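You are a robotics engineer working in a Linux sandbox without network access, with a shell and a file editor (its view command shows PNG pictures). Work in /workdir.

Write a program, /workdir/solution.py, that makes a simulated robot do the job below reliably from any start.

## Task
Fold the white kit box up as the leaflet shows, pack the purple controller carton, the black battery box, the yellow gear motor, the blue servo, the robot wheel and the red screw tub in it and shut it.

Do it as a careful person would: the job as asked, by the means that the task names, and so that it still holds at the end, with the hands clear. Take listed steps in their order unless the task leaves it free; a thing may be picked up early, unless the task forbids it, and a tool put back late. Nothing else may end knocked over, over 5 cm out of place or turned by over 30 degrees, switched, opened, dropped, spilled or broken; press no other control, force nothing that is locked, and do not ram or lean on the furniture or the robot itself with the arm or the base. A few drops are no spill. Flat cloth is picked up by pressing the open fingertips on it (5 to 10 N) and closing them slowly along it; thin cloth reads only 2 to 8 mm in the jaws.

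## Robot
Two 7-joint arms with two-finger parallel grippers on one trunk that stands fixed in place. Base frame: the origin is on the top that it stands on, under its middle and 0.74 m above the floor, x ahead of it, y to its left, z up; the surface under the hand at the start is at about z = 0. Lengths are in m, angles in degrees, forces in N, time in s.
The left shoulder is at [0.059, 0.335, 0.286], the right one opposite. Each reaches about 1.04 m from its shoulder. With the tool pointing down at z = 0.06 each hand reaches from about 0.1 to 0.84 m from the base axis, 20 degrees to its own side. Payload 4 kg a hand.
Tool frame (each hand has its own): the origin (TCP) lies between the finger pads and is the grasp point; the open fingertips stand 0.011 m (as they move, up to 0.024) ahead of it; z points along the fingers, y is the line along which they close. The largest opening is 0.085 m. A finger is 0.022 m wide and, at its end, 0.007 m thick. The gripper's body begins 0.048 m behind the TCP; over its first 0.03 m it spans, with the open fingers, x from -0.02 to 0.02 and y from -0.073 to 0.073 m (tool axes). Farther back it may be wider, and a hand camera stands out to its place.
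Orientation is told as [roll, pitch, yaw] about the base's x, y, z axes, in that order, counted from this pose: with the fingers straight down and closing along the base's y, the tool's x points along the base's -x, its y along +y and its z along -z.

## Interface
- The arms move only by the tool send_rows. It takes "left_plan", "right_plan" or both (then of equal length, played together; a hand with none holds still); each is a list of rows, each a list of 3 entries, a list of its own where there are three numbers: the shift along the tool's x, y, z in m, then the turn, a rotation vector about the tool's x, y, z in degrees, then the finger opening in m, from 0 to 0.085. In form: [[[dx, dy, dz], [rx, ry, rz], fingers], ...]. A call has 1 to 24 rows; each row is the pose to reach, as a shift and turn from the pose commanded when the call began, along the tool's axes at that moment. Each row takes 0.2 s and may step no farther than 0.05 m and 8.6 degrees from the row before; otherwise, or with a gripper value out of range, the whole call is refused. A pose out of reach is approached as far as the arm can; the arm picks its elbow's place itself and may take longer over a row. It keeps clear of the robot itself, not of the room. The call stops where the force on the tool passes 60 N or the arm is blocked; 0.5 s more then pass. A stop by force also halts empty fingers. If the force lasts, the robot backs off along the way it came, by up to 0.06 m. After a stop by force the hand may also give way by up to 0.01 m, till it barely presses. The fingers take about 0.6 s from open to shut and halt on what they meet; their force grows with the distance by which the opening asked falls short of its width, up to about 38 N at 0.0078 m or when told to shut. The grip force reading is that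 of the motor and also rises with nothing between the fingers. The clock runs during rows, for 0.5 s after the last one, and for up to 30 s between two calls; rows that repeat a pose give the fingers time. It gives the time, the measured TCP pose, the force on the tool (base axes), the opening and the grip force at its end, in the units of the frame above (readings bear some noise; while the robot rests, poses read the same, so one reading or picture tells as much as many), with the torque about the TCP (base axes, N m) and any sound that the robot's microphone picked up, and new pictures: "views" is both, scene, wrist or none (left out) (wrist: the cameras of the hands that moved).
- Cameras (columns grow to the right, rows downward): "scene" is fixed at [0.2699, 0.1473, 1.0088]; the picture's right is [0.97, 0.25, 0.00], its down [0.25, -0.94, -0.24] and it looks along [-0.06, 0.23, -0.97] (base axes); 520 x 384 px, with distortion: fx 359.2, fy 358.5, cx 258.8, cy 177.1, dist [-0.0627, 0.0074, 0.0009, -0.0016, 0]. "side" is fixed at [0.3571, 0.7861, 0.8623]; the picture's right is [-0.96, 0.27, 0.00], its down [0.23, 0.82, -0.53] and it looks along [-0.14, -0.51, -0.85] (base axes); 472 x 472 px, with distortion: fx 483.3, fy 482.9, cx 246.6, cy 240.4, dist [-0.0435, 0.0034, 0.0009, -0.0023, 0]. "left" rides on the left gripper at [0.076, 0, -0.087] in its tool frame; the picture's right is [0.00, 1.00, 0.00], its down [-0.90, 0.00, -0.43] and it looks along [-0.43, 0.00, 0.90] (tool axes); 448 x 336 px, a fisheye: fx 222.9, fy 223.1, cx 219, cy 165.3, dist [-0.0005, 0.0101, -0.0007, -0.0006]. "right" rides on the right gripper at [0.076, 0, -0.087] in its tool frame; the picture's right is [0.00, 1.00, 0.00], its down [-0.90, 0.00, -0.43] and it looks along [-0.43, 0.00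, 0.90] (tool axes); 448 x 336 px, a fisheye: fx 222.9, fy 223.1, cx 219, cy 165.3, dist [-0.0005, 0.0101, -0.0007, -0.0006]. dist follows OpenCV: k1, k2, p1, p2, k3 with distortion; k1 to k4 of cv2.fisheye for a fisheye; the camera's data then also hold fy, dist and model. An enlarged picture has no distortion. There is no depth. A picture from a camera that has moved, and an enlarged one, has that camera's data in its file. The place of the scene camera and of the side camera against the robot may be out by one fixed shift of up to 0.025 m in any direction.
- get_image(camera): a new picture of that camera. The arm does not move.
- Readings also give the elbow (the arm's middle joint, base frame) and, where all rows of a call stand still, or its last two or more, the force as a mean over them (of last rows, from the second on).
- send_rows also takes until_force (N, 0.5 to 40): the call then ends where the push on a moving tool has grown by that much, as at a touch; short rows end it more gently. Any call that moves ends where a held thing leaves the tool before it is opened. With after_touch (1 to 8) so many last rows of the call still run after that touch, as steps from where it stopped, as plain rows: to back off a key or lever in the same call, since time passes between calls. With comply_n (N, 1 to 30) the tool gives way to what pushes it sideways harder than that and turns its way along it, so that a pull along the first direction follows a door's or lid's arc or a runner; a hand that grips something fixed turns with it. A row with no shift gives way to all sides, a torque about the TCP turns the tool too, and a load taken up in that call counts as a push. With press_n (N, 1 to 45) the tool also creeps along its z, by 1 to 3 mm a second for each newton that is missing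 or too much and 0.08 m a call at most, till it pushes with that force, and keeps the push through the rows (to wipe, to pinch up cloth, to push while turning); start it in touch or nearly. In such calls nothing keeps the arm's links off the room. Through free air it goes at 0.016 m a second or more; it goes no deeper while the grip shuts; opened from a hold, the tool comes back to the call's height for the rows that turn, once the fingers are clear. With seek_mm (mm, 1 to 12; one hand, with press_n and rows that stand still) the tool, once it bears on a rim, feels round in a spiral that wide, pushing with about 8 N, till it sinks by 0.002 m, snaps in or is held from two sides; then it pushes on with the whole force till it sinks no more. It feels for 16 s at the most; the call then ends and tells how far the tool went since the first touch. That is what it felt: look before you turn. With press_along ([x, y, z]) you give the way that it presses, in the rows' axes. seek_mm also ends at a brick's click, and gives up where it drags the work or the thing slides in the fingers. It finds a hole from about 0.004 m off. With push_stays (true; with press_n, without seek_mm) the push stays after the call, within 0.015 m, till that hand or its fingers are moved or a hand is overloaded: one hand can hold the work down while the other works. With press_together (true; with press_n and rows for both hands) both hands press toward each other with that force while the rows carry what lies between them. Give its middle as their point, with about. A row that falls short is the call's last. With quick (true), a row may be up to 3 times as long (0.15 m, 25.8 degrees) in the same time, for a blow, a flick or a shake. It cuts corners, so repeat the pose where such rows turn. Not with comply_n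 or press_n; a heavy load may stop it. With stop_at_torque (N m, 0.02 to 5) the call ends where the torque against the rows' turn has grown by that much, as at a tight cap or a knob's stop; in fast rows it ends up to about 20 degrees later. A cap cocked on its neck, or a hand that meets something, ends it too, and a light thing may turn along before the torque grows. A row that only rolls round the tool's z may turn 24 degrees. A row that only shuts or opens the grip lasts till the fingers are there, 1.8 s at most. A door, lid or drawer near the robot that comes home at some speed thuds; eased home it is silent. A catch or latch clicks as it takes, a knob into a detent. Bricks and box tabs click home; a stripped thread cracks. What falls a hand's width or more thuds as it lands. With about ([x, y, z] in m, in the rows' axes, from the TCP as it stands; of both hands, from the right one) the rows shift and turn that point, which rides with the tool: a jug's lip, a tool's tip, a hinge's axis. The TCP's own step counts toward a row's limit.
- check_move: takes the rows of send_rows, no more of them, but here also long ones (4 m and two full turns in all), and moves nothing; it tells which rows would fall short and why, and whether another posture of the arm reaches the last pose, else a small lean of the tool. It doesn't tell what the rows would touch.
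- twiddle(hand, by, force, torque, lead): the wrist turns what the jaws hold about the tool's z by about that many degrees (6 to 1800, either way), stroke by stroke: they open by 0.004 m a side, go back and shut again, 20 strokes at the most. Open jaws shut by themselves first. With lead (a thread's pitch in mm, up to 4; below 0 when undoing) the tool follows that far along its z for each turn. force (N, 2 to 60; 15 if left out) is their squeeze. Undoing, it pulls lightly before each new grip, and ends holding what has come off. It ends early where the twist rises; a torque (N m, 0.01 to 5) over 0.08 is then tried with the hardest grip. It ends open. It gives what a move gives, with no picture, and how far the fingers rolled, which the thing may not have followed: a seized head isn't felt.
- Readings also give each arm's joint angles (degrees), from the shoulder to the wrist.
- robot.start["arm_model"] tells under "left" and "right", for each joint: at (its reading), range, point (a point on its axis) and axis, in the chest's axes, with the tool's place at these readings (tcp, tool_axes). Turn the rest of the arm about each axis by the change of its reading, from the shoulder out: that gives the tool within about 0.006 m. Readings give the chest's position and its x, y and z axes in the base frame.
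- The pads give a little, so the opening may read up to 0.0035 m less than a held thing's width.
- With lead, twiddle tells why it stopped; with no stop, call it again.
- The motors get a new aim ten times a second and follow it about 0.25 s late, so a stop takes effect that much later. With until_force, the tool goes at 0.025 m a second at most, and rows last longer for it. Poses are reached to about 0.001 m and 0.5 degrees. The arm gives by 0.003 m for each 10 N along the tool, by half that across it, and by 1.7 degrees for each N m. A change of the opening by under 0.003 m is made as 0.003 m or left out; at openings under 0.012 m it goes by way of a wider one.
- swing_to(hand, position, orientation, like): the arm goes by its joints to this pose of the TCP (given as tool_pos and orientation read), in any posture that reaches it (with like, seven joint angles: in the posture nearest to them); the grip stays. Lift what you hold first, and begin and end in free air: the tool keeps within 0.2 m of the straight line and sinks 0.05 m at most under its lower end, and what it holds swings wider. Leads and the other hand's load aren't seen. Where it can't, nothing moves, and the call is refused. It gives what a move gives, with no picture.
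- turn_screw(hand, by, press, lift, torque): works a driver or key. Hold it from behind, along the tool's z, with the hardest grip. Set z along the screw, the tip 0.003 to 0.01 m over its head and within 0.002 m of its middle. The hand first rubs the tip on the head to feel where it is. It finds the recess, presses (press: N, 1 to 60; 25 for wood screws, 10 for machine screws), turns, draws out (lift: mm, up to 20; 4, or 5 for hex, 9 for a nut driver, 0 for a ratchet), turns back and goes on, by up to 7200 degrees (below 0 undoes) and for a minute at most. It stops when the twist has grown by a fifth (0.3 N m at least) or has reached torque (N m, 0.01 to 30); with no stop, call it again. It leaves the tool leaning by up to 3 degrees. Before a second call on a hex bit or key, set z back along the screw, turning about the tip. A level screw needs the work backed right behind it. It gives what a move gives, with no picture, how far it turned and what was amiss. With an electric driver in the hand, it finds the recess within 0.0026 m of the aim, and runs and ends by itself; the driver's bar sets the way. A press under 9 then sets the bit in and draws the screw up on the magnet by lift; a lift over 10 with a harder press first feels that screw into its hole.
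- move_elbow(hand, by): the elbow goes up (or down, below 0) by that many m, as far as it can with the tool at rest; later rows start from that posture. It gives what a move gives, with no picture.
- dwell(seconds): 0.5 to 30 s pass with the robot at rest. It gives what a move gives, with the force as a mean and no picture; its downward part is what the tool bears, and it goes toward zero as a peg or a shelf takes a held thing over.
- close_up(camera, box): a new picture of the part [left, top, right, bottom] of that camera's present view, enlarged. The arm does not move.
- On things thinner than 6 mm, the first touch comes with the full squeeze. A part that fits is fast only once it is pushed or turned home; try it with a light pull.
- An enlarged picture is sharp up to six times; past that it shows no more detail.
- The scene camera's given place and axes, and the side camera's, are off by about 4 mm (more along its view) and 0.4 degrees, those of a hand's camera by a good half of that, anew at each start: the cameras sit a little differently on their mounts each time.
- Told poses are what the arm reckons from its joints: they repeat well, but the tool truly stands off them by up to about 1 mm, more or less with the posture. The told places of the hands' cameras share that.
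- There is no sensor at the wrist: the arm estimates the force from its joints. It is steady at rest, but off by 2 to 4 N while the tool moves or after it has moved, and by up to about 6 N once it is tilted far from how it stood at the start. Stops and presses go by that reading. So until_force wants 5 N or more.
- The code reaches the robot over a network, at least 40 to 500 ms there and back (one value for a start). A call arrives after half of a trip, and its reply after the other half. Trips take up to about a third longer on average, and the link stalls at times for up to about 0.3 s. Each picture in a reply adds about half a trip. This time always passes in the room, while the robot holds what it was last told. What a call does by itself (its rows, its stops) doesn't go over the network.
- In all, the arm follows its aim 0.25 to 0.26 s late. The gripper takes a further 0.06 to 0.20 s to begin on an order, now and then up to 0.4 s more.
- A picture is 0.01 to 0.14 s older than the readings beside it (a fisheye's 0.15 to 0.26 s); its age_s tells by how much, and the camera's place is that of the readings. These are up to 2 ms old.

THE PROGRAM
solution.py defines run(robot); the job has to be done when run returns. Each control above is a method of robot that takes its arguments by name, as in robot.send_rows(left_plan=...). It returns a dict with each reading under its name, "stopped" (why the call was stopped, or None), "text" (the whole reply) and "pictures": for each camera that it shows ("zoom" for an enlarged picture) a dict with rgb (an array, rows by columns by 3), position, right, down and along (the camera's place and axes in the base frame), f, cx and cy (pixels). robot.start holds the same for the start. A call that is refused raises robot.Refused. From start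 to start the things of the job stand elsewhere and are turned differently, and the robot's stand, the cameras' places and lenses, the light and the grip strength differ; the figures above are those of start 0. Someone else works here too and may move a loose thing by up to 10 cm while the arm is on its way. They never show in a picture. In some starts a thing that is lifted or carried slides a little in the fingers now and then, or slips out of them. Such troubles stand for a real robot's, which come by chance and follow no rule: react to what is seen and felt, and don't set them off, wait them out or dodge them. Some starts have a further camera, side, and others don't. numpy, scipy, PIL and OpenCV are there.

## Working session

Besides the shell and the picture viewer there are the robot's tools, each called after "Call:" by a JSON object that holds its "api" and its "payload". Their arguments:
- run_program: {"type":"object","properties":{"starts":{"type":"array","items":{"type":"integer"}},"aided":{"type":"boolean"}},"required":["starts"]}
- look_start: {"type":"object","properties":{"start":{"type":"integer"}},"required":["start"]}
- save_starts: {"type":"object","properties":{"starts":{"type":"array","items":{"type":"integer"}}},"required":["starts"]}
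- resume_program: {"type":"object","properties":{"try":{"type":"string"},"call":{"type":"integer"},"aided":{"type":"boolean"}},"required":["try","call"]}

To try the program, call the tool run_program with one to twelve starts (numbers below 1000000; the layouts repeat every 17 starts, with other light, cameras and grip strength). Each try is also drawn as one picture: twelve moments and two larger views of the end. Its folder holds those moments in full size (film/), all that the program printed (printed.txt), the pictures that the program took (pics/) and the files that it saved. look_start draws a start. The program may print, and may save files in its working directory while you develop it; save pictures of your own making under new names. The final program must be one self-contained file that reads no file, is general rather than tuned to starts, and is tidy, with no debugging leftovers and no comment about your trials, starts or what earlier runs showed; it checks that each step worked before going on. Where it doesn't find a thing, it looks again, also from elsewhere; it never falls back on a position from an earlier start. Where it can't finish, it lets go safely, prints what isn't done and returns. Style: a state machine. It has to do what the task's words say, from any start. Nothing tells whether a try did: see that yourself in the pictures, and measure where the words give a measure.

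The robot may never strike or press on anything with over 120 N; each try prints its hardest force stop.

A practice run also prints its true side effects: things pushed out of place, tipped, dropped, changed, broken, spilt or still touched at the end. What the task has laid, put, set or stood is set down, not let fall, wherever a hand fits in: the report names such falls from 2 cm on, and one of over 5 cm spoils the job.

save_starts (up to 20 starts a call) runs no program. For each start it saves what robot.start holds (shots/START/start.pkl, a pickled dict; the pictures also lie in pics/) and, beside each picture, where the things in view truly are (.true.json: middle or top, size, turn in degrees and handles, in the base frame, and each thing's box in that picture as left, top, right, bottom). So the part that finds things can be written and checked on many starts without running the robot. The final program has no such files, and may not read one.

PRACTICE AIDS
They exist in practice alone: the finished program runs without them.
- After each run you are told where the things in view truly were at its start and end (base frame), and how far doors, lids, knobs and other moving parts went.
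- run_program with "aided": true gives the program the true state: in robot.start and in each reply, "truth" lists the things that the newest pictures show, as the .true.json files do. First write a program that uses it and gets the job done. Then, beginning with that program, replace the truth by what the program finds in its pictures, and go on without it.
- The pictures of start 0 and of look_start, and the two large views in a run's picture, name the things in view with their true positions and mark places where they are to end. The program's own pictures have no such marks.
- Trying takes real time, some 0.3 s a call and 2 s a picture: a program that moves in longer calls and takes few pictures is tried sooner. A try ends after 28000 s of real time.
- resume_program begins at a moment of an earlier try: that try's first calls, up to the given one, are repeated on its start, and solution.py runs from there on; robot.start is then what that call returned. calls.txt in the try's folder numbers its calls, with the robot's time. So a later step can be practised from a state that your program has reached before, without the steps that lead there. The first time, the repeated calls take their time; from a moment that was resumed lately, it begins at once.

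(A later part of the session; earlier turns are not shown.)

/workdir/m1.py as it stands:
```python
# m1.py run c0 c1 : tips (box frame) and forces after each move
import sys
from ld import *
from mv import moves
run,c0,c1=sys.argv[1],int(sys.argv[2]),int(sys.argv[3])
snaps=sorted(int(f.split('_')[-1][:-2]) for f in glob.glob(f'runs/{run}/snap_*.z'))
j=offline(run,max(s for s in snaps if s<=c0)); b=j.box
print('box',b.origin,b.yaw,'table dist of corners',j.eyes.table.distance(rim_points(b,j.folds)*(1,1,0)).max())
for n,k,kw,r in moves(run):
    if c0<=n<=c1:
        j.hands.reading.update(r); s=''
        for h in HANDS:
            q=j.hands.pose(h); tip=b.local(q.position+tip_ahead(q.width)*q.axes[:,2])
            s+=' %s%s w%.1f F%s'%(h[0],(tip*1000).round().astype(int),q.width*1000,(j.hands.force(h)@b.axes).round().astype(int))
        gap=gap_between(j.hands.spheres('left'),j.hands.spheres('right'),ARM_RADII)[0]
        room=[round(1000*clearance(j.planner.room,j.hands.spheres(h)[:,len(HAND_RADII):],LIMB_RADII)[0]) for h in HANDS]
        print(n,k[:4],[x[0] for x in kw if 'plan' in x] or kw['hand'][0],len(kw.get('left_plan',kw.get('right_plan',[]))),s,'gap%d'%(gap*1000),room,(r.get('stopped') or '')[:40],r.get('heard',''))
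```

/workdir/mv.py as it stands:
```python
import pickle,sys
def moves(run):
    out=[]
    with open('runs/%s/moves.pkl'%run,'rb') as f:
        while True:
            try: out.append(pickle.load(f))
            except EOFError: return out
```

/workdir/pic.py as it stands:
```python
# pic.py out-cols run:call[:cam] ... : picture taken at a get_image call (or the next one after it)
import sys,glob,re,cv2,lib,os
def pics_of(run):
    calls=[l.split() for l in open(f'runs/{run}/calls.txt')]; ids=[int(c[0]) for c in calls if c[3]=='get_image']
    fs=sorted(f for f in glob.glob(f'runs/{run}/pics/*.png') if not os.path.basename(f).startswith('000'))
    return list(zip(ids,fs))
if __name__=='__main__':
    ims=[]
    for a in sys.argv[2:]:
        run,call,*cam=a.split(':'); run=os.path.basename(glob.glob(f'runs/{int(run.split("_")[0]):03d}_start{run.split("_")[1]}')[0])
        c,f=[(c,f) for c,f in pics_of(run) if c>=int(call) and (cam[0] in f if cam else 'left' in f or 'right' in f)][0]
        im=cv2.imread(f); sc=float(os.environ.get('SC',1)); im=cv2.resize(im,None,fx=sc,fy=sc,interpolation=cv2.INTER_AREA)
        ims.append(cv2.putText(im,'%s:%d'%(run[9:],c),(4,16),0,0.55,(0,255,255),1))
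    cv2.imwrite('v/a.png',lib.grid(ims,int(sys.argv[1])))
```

```bash
cd /workdir; ./F.sh 068 | grep -v "force on the tool changed\|sound click, click\|NO SIDE\|The box is folded" | cut -c1-330
```

```text
# runs/068_start102 survey:@0 slide:@33 
 ls@46 slide:@66 rs@77 slide:@95 lfe@105 slide:@126 rbe@135 slide:@160 slide:@173 lbe@182 slide:@203 slide:@212 slide:@223 rfe@232 
  right front ear: a pose is out of reach
 recover:@239 rfe@245 slide:@263 fw@274 slide:@290 slide:@301 iw@309 lock:@317 
 tf@333 
  !!-> FAILED tf=1/? pinch None moved 1,0  votes [    0 -1874 -3598 -9157 -6836]
 lw@354 slide:@377 rw@386 slide:@410 tf@419 slide:@435 slide:@444 slide:@452 
  ?lesc seen box 328,280,133 d0.9 err -0.4,-3.9,-0.4
 bw@462 
  ?lerisc seen box 328,280,133 d0.7 err -0.4,-4.0,-0.3
  ?leriscsi seen box 329,281,133 d0.7 err -0.5,-4.0,-0.2 ld=0/8
 seek:@480 +ygm@487 
  ?lesc seen box 329,281,133 d0.7 err -0.3,-3.9,-0.2 lbe=87/94
 +bbb@506 seek:@512 +pcc@517 +rst@535 
  ?lesc seen box 330,279,133 d0.9 err -2.1,-3.7,-0.6 lbe=87/94
 +bs@554 
 seek:@561 +rw@566 +bbb@584 
  ?lesc seen box 334,279,131 d1.1 err -2.1,-3.7,-0.3 lbe=87/94
 +bs@602 count:@620 
  ?item box left False [0.342, 0.224, 0.011]
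 slide:@630 slide:@641 l@650 
  END t=1256
# runs/068_start103 survey:@0 ls@32 rs@54 rfe@70 lfe@87 lbe@104 slide:@122 rbe@131 fw@149 slide:@166 iw@176 lock:@184 
  stopped send_rows stopped in row 8 (right hand): the arm was blocked; the commanded pose is now the measured one
 lw@200 tf@216 
  !!-> FAILED tf=1/? pinch None moved 5,2  votes [    0 -1753 -3616 -8589 -7268]
 rw@232 tf@248 slide:@263 bw@273 seek:@290 +rw@295 +ygm@314 
  ?item motor left True err 9.4,-5.8,3
 seek:@320 +bbb@325 +rst@343 +ygm@361 +pcc@379 +bs@397 count:@415 l@420 
  END t=824
# runs/068_start104 survey:@0 rs@30 ls@53 rfe@69 lbe@86 lfe@103 slide:@120 rbe@130 fw@147 iw@163 lock:@171 
 slide:@187 rw@198 tf@215 lw@229 bw@245 seek:@262 +pcc@267 +ygm@285 +bs@305 +rw@324 
  ?item wheel left False [0.509, 0.706, 0.013]
 slide:@344 +rst@353 slide:@373 +bbb@382 
  ?item box left True err -3.0,-9.0,0
 count:@401 l@406 
  END t=783
# runs/068_start106 
 survey:@0 rs@24 ls@42 rfe@57 lbe@73 slide:@89 lfe@100 rbe@116 fw@132 iw@147 lock:@155 
 slide:@170 rw@181 tf@197 lw@210 bw@226 seek:@243 +pcc@247 +ygm@266 +bs@286 slide:@306 +rst@315 +bbb@335 
 +rw@355 count:@375 l@379 
  END t=796
# runs/068_start107 survey:@0 slide:@32 
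 slide:@41 
 slide:@50 
 slide:@59 ls@80 slide:@99 slide:@108 rs@117 slide:@140 lfe@155 rbe@183 slide:@200 rfe@210 slide:@227 slide:@236 slide:@245 lbe@254 fw@271 slide:@287 iw@305 lock:@318 
 lw@339 slide:@360 tf@370 slide:@385 slide:@394 slide:@403 rw@412 slide:@428 bw@438 seek:@455 +bbb@460 +ygm@481 
  ?item motor right True err -5.0,1.9,0
 +pcc@504 +bs@531 +rst@556 +rw@579 count:@607 l@612 
  END t=1177
# runs/068_start110 survey:@0 slide:@32 ls@48 slide:@76 rs@86 slide:@103 lbe@115 lfe@132 slide:@149 rfe@160 rbe@177 fw@195 slide:@212 iw@223 lock:@232 
  !!-> FAILED fw=91/? wt=47/? iw=95/? pinch None moved 2,-1 rfe:99>89 votes [-19308 -13587  -8978      0]
 iw@249 lock:@257 
  !!-> FAILED fw=91/? wt=47/? iw=95/? pinch None moved 2,0  votes [-15847 -11107  -7619      0]
 slide:@283 slide:@292 iw@301 lock:@309 
  stopped send_rows stopped in row 5 (right hand): the force on the tool passed its limit at 60 N (the readings are from after the stop); the commanded pose is now the measured one
 rw@334 slide:@354 lw@363 tf@387 slide:@402 bw@413 seek:@430 +pcc@435 +bbb@455 +ygm@473 +rw@491 +rst@509 slide:@527 +bs@536 count:@554 slide:@559 l@569 
  ?leriscsi seen box 51,156,87 d0.9 err -4.2,0.7,0.2
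  END t=1134
# runs/068_start111 
 survey:@0 slide:@27 
 slide:@42 ls@56 slide:@73 rs@85 slide:@105 lfe@114 rbe@143 slide:@169 lbe@184 rfe@200 fw@216 slide:@231 
  ?lesc seen box 122,137,62 d1.1 err 1.9,-5.0,0.2 wt=37/19 iw=8/22
 iw@247 lock:@260 
 lw@275 slide:@296 rw@305 slide:@320 tf@329 slide:@343 slide:@352 slide:@361 bw@369 seek:@393 +pcc@397 
  ?item carton left True err -5.8,-1.2,0
 +bbb@417 +ygm@435 +bs@453 +rw@471 slide:@490 +rst@501 count:@521 slide:@525 slide:@535 l@543 
  ?lerisc seen box 43,166,87 d1.1 err 3.8,0.4,-0.7
  END t=1234
# runs/068_start112 survey:@0 rs@30 slide:@48 ls@59 rbe@75 rfe@92 lfe@109 
  !!-> FAILED lfe=22/? pinch 0.0023 moved 2,-1  votes [-1932 -1276  -788     0  -391  -593  -447]
 lfe@129 slide:@145 lbe@155 fw@172 slide:@188 iw@198 lock:@206 
 rw@227 tf@244 slide:@259 lw@268 bw@284 seek:@301 +pcc@306 +bs@328 +rst@349 +ygm@367 +bbb@390 +rw@413 
  ?item wheel right True err 1.0,-4.2,0
 count:@431 l@436 
  END t=893
# runs/068_start113 survey:@0 ls@31 slide:@49 rs@59 rfe@75 slide:@93 lfe@106 lbe@123 slide:@143 rbe@153 slide:@174 fw@184 slide:@202 slide:@212 iw@220 lock:@229 
 rw@250 tf@267 slide:@283 lw@295 bw@311 seek:@328 +pcc@333 +bs@353 slide:@374 +ygm@383 +bbb@404 seek:@411 +rst@416 +rw@436 +bbb@462 count:@483 
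  ?item box left False [0.19, 0.199, 0.011]
 l@493 
  END t=1162
# runs/068_start114 survey:@0 slide:@39 
 slide:@52 ls@69 slide:@85 rs@95 slide:@113 lfe@123 slide:@140 rfe@150 rbe@167 slide:@184 slide:@196 lbe@205 slide:@223 fw@233 slide:@250 slide:@261 iw@270 lock:@287 
 lw@303 
  ?leriscsi seen box 128,137,65 d0.8 err 1.0,-4.1,0.4
 slide:@322 rw@334 slide:@355 tf@372 
  tuck flap: no free way for the arms
 recover:@372 tf@378 slide:@402 bw@424 
  ?le seen box -13,172,80 d1.3 err 0.1,-8.1,-0.2
 seek:@446 +rst@455 +bbb@476 +rw@497 +bs@520 slide:@520 
  ?risc seen box -23,163,95 d1.0 err -0.7,-5.1,0.1
 +ygm@530 +bs@553 slide:@553 +pcc@563 slide:@588 +bs@603 count:@626 l@631 
  !!-> FAILED bw=4/? ld=27/? tf=60/? pinch None moved 0,0  votes [     0 -23116 -41818 -59866 -65009 -59519 -54515 -52548]
 l@669 
  !!-> FAILED bw=7/? ld=24/? tf=63/? pinch None moved 1,0  votes [     0 -14766 -28186 -42052 -47365 -42882 -38703 -37286]
 slide:@703 l@716 
  ?leriscsi seen box -35,157,99 d1.1 err -1.0,-4.8,-0.4 ld=17/34 tf=65/58
  ?lescsi seen box -35,157,99 d0.9 err -0.9,-4.6,-0.4
  !!-> FAILED bw=8/? ld=23/? tf=61/? pinch None moved 1,0  votes [     0 -10882 -25300 -42576 -49300 -44865 -40682 -39187]
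 l@751 
  ?lerisc seen box -35,157,99 d0.8 err -1.0,-4.4,-0.4 ld=23/34
  ?le seen box -35,157,99 d1.2 err -1.2,-4.5,-0.4 ld=23/34
  ?leriscsi seen box -35,157,99 d1.1 err -0.1,-4.5,-0.5 ld=18/35
  ?lescsi seen box -35,157,99 d0.9 err -0.1,-4.2,-0.5
  !!-> FAILED bw=4/? ld=30/? tf=59/? pinch None moved 1,0  votes [     0 -17032 -38445 -61549 -67619 -62478 -57726 -55468]
 slide:@788 l@812 
  !!-> FAILED bw=19/? ld=14/? tf=76/? pinch None moved 1,0  votes [     0 -19660 -41940 -66408 -76445 -68772 -61639 -59197]
 give_up:@856 
  Not done: lid
  END t=1875
# runs/068_start115 
 survey:@0 slide:@26 
 slide:@35 ls@49 slide:@66 rs@75 lfe@107 slide:@123 lbe@132 rfe@148 
  stopped send_rows stopped in row 8 (right hand): the held thing left the tool; the commanded pose is now the measured one
  !!-> FAILED rfe=5/? pinch 0.0029 moved 4,-2  votes [-2922 -1937     0  -675  -706 -1314 -1034]
 rbe@169 rfe@189 fw@205 slide:@220 iw@238 lock:@253 
 lw@268 tf@286 slide:@300 slide:@309 rw@318 slide:@333 bw@343 seek:@359 +bbb@363 +ygm@383 +rst@403 +bs@423 +pcc@447 +rw@472 count:@496 
  ?item box left True err -5.6,0.5,0
 l@500 
  ?le seen box -38,174,79 d1.7 err -5.0,4.7,-0.6 tf=50/64
  ?lerisc seen box -32,172,80 d0.9 err -4.8,1.7,0.0
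  END t=1105
# runs/068_start118 
 survey:@0 slide:@30 ls@47 slide:@66 slide:@78 rs@86 lfe@103 slide:@119 lbe@130 rfe@146 rbe@162 fw@178 slide:@194 slide:@204 iw@213 lock:@221 
 tf@236 slide:@251 rw@260 slide:@280 lw@291 slide:@306 bw@316 seek:@332 +bbb@339 +ygm@358 +rst@376 +pcc@394 +rw@412 slide:@430 +bs@439 count:@457 slide:@461 l@470 
  END t=941
```

```bash
cd /workdir && awk '/FOLD back wall/{f=1} f' runs/068_start114/log.txt | head -12 | cut -c1-220; python3 m1.py 068_start114 424 446 | cut -c1-160; python3 pic.py 3 68_114:431:left 68_114:434:left 68_114:438:left 68_114:438:right 68_114:438:scene 68_114:438:side
```

```text
FOLD back wall t=923 call=424 m2 l z[ 0.3 -0. ] x[-1. -0.] @[  0 270] | r z[0.  0.6] x[-1.  0.] @[  0 -72]
     lerisc seen box -13,172,80 d0.8 err -0.6,-0.1,-0.0 
     le seen box -13,172,80 d1.3 err 0.1,-8.1,-0.2 
CHECK back wall t=974 call=442 
     leriscsi seen box -20,170,80 d0.8 err -1.4,0.3,-0.4 ld=0/32 tf=65/52
   -> OK bw=23/? ld=0/32 tf=65/52 pinch None moved 2,0 ld:0>32 tf:66>52 votes [ -667 -1082 -2310     0]
SEEK purple controller carton t=974 call=446 
     item carton left True err 1.4,1.2,0 
     item box left True err 0.8,0.2,-1 
     item motor left True err 0.4,-0.6,0 
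     item servo left True err -0.2,1.0,-1 
     item wheel left True err 2.3,1.2,0 
box [-0.013   0.1739  0.    ] 80.87136997038746 table dist of corners 0.14549763026615892
425 swin l 0  l[-36 -21 106] w36.0 F[-1 -1 -1] r[-421  193  371] w0.0 F[-1  0 -1] gap233 [327, 84]  
426 swin l 0  l[-44 175 157] w36.0 F[0 0 0] r[-421  193  371] w0.0 F[-1  0 -1] gap269 [323, 84]  
427 swin l 0  l[  1 287  88] w36.0 F[-1 -1  0] r[-421  193  371] w0.0 F[-1  0 -1] gap242 [330, 84]  
428 swin r 0  l[  1 287  88] w36.0 F[-2 -1  0] r[-369  -33  207] w0.0 F[-2  0  1] gap272 [330, 37]  
429 swin r 0  l[  1 287  88] w36.0 F[-2 -1  0] r[-283  -93  182] w0.0 F[-1  0  0] gap281 [330, 62]  
430 swin r 0  l[  1 287  88] w36.0 F[-2 -1  0] r[-160  -75  182] w0.0 F[-2  0 -2] gap178 [330, 68]  
431 swin r 0  l[  1 287  88] w36.0 F[-1 -1  0] r[   0 -105  151] w0.0 F[-2  1  0] gap126 [330, 33]  
432 send ['l', 'r'] 1  l[  0 287  93] w66.0 F[-1 -1 -1] r[   0 -105  151] w0.0 F[-2  1  0] gap127 [330, 33]  
436 send ['r'] 6  l[  0 287  93] w66.0 F[-1 -1 -1] r[ -3 -72  48] w0.0 F[-1 -1  0] gap176 [330, 18]  
438 send ['l'] 24  l[ -1 266  58] w1.9 F[-1  5  0] r[ -3 -76  50] w0.0 F[-2 -6  0] gap170 [330, 18]  
439 send ['l'] 24  l[ -2  90 206] w1.9 F[-2  2  1] r[ -3 -73  49] w0.0 F[-2 -1 -1] gap90 [323, 18]  
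440 send ['l'] 24  l[ -1 211 152] w52.8 F[-3  1  0] r[ -3 -73  49] w0.0 F[-2  0  0] gap163 [327, 18]  
441 send ['l'] 7  l[ -1 195 212] w60.7 F[-1  0  0] r[ -3 -73  49] w0.0 F[-2  0  0] gap166 [325, 18]  
442 send ['r'] 6  l[ -1 195 211] w60.7 F[-1  0  0] r[  -1 -106  151] w0.0 F[-2 -1 -1] gap129 [325, 33]  
```

View /workdir/v/a.png

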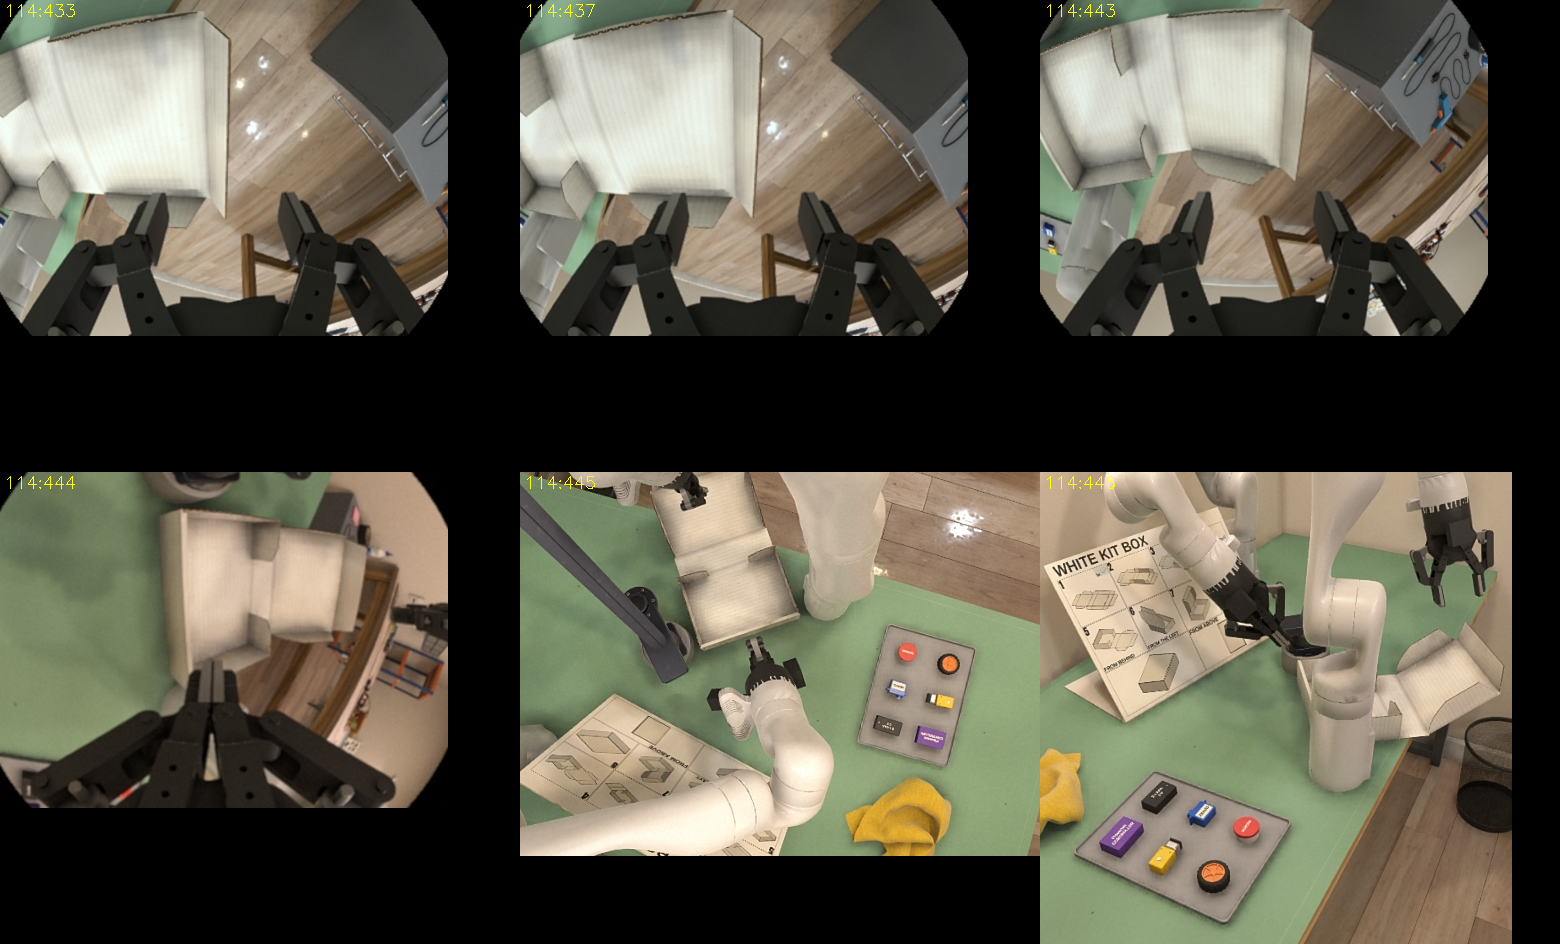

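```bash
cd /workdir && wc -l src/*.py && cat src/33_steps.py
```

```text
   206 src/10_geometry.py
   427 src/20_planner.py
   357 src/30_strokes.py
    87 src/33_steps.py
   195 src/35_placing.py
   291 src/37_pictures.py
   152 src/38_tracking.py
   206 src/39_room.py
   177 src/40_motion.py
   512 src/50_job.py
  2610 total


# ---------------------------------------------------------------- the steps of the job

def spots_on(name, xs, ys, price=0.0):
    middle = PANELS[name].outline.mean(0)
    return [(x, y, price + 0.02 * np.hypot(x - middle[0], y - middle[1])) for x in xs for y in ys]


FLOOR_SPOTS = spots_on("floor", (-0.075, -0.03, 0.03, 0.075), (-0.05, 0, 0.05))
BACK_SPOTS = spots_on("back wall", (-0.06, 0, 0.06), (0.105,), 0.004)
LID_SPOTS = spots_on("lid", (-0.075, -0.03, 0.03, 0.075), (0.15, 0.2, 0.25))

# The flat lid passes under the robot's feet, and its flaps must not be folded up round one of them.
OVER_LID = np.array([(x, y, 0.01) for x in (-0.04, 0, 0.04) for y in (0.14, 0.18, 0.22)])

SIDES = ("left side", "right side")
EARS = ("left front ear", "right front ear", "left back ear", "right back ear")
LID_FLAPS = ("left wing", "right wing", "tuck flap")
STAGES = (SIDES, EARS, ("front wall",), ("inner wall",), LID_FLAPS, ("back wall",), tuple(KINDS), ("lid",))
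LOCKED = dict.fromkeys(("wall top", "inner wall", "left front ear", "right front ear"), 90)


def outcomes(step):
    """The creases as a step may leave them; the last is how it should."""
    if step in SIDES:
        ears = [step[:-4] + end for end in ("front ear", "back ear")]
        return [{step: angle, **dict.fromkeys(ears, -38 * (angle > 50))} for angle in (0, 25, 45, 60, 73, 100, 86)]
    if step in ("front wall", "inner wall"):
        angles = {"front wall": ((0, 0, 0), (2, 12, 15), (15, 25, 10), (60, 35, 15), (45, 28, 10)),
                  "inner wall": ((45, 28, 10), (48, 45, 45), (65, 55, 60), (90, 85, 95))}[step]
        return [dict(zip(("front wall", "wall top", "inner wall"), three)) for three in angles]
    if step == "lid":
        angles = ((22, 0, 60), (42, 15, 60), (45, 42, 60), (66, 48, 60), (84, 52, 58), (85, 68, 62), (88, 80, 75),
                  (89, 91, 88))
        return [dict(zip(("back wall", "lid", "tuck flap"), three)) for three in angles]
    angles = {"ear": (-40, -20, 0, 25, 50, 115, 88), "wing": (0, 25, 50, 70, 105, 90), "flap": (0, 25, 40, 85, 65),
              "wall": (0, 35, 48, 22)}.get(step.split()[-1])
    return [{step: angle} for angle in angles] if angles else [{}]


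def made(step, folds):
    """Whether the creases show that a step has worked."""
    if step == "inner wall":
        return folds["front wall"] > 78 and folds["wall top"] + folds["inner wall"] > 150
    if step == "lid":
        return folds["back wall"] > 80 and folds["back wall"] + folds["lid"] > 168
    return folds[step] > {"front wall": 30, "back wall": 12, "tuck flap": 48}.get(step, 62 if step in EARS else 79)


class Step:
    """What a step asks for: the options of the working and the holding hand, and the room that the card sweeps."""

    def __init__(self, name, folds):
        self.name, words = name, name.split()
        if name in KINDS:
            changes = [{"floor": 0}]
            self.work, self.hold = stowing_strokes(KINDS[name], GRIP_LEANS, folds), None
        elif name in EARS:
            changes = [{name: angle} for angle in (-45, 0, 45, 90, 135, 175)]
            self.work = ear_strokes(*words[:2], folds)
            self.hold = holds(FLOOR_SPOTS + BACK_SPOTS, swept_blocks(folds, changes))
        elif name == "front wall":
            changes = [{"front wall": angle, "wall top": bend, "inner wall": 0.4 * bend}
                       for angle, bend in ((0, 12), (0, 50), (12, 12), (45, 50), (90, 50))]
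            self.work, self.hold = curl_strokes(folds), holds(FLOOR_SPOTS, swept_blocks(folds, changes))
        elif name == "inner wall":
            changes = [{"front wall": 90, "wall top": angle, "inner wall": angle} for angle in (20, 45, 65, 90)]
            self.work, self.hold = lock_strokes(folds), seating_holds(swept_blocks(folds, changes))
        elif name == "back wall":
            changes = [{"floor": 0, "back wall": angle, "lid": 5} for angle in (0, 8, 30, 50, 70, 90)]
            self.work, self.hold = raise_strokes(), wall_holds(folds)
        elif name == "lid":
            changes = [{"floor": 0, "back wall": angle, "lid": 5} for angle in (12, 30, 50, 70, 90)]
            self.work, self.hold = shut_strokes(folds), tuck_strokes()
        else:
            changes = [{name: angle} for angle in (20, 55, 90, 135, 172)]
            if name in SIDES:
                changes += [outcomes(name)[-1], {name: 165, words[0] + " front ear": -80, words[0] + " back ear": -80}]
            self.work = flatten_strokes(name, folds)
            self.hold = holds(FLOOR_SPOTS if name in SIDES else LID_SPOTS, swept_blocks(folds, changes))
        sweep = [rim_points(Frame(), {**folds, **change}, moved_by=change) for change in changes]
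        self.sweep = np.concatenate(sweep + [OVER_LID] * (name in LID_FLAPS))
        self.backing = PANELS[name if name in SIDES + LID_FLAPS + ("front wall",) else "floor"].outline
        self.rough = self.work.thinned(16), self.hold and self.hold.thinned(110)
```

```bash
cd /workdir && ./F.sh 068 start114 | cut -c1-260 | tail -60
```

```text
# runs/068_start114 survey:@0 slide:@39 
  stopped send_rows stopped in row 3 (right hand): the force on the tool changed by as much as was asked; the commanded pose now lies on the row's line, as far along as the tool got
 slide:@52 ls@69 slide:@85 rs@95 slide:@113 lfe@123 slide:@140 rfe@150 rbe@167 slide:@184 slide:@196 lbe@205 slide:@223 fw@233 slide:@250 slide:@261 iw@270 lock:@287 
  sound click, click
 lw@303 
  ?leriscsi seen box 128,137,65 d0.8 err 1.0,-4.1,0.4
 slide:@322 rw@334 slide:@355 tf@372 
  tuck flap: no free way for the arms
 recover:@372 tf@378 slide:@402 bw@424 
  ?le seen box -13,172,80 d1.3 err 0.1,-8.1,-0.2
 seek:@446 +rst@455 +bbb@476 +rw@497 +bs@520 slide:@520 
  ?risc seen box -23,163,95 d1.0 err -0.7,-5.1,0.1
 +ygm@530 +bs@553 slide:@553 +pcc@563 slide:@588 +bs@603 count:@626 l@631 
  !!-> FAILED bw=4/? ld=27/? tf=60/? pinch None moved 0,0  votes [     0 -23116 -41818 -59866 -65009 -59519 -54515 -52548]
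 l@669 
  !!-> FAILED bw=7/? ld=24/? tf=63/? pinch None moved 1,0  votes [     0 -14766 -28186 -42052 -47365 -42882 -38703 -37286]
 slide:@703 l@716 
  ?leriscsi seen box -35,157,99 d1.1 err -1.0,-4.8,-0.4 ld=17/34 tf=65/58
  ?lescsi seen box -35,157,99 d0.9 err -0.9,-4.6,-0.4
  !!-> FAILED bw=8/? ld=23/? tf=61/? pinch None moved 1,0  votes [     0 -10882 -25300 -42576 -49300 -44865 -40682 -39187]
 l@751 
  ?lerisc seen box -35,157,99 d0.8 err -1.0,-4.4,-0.4 ld=23/34
  ?le seen box -35,157,99 d1.2 err -1.2,-4.5,-0.4 ld=23/34
  ?leriscsi seen box -35,157,99 d1.1 err -0.1,-4.5,-0.5 ld=18/35
  ?lescsi seen box -35,157,99 d0.9 err -0.1,-4.2,-0.5
  !!-> FAILED bw=4/? ld=30/? tf=59/? pinch None moved 1,0  votes [     0 -17032 -38445 -61549 -67619 -62478 -57726 -55468]
 slide:@788 l@812 
  !!-> FAILED bw=19/? ld=14/? tf=76/? pinch None moved 1,0  votes [     0 -19660 -41940 -66408 -76445 -68772 -61639 -59197]
 give_up:@856 
  Not done: lid
  END t=1875
```

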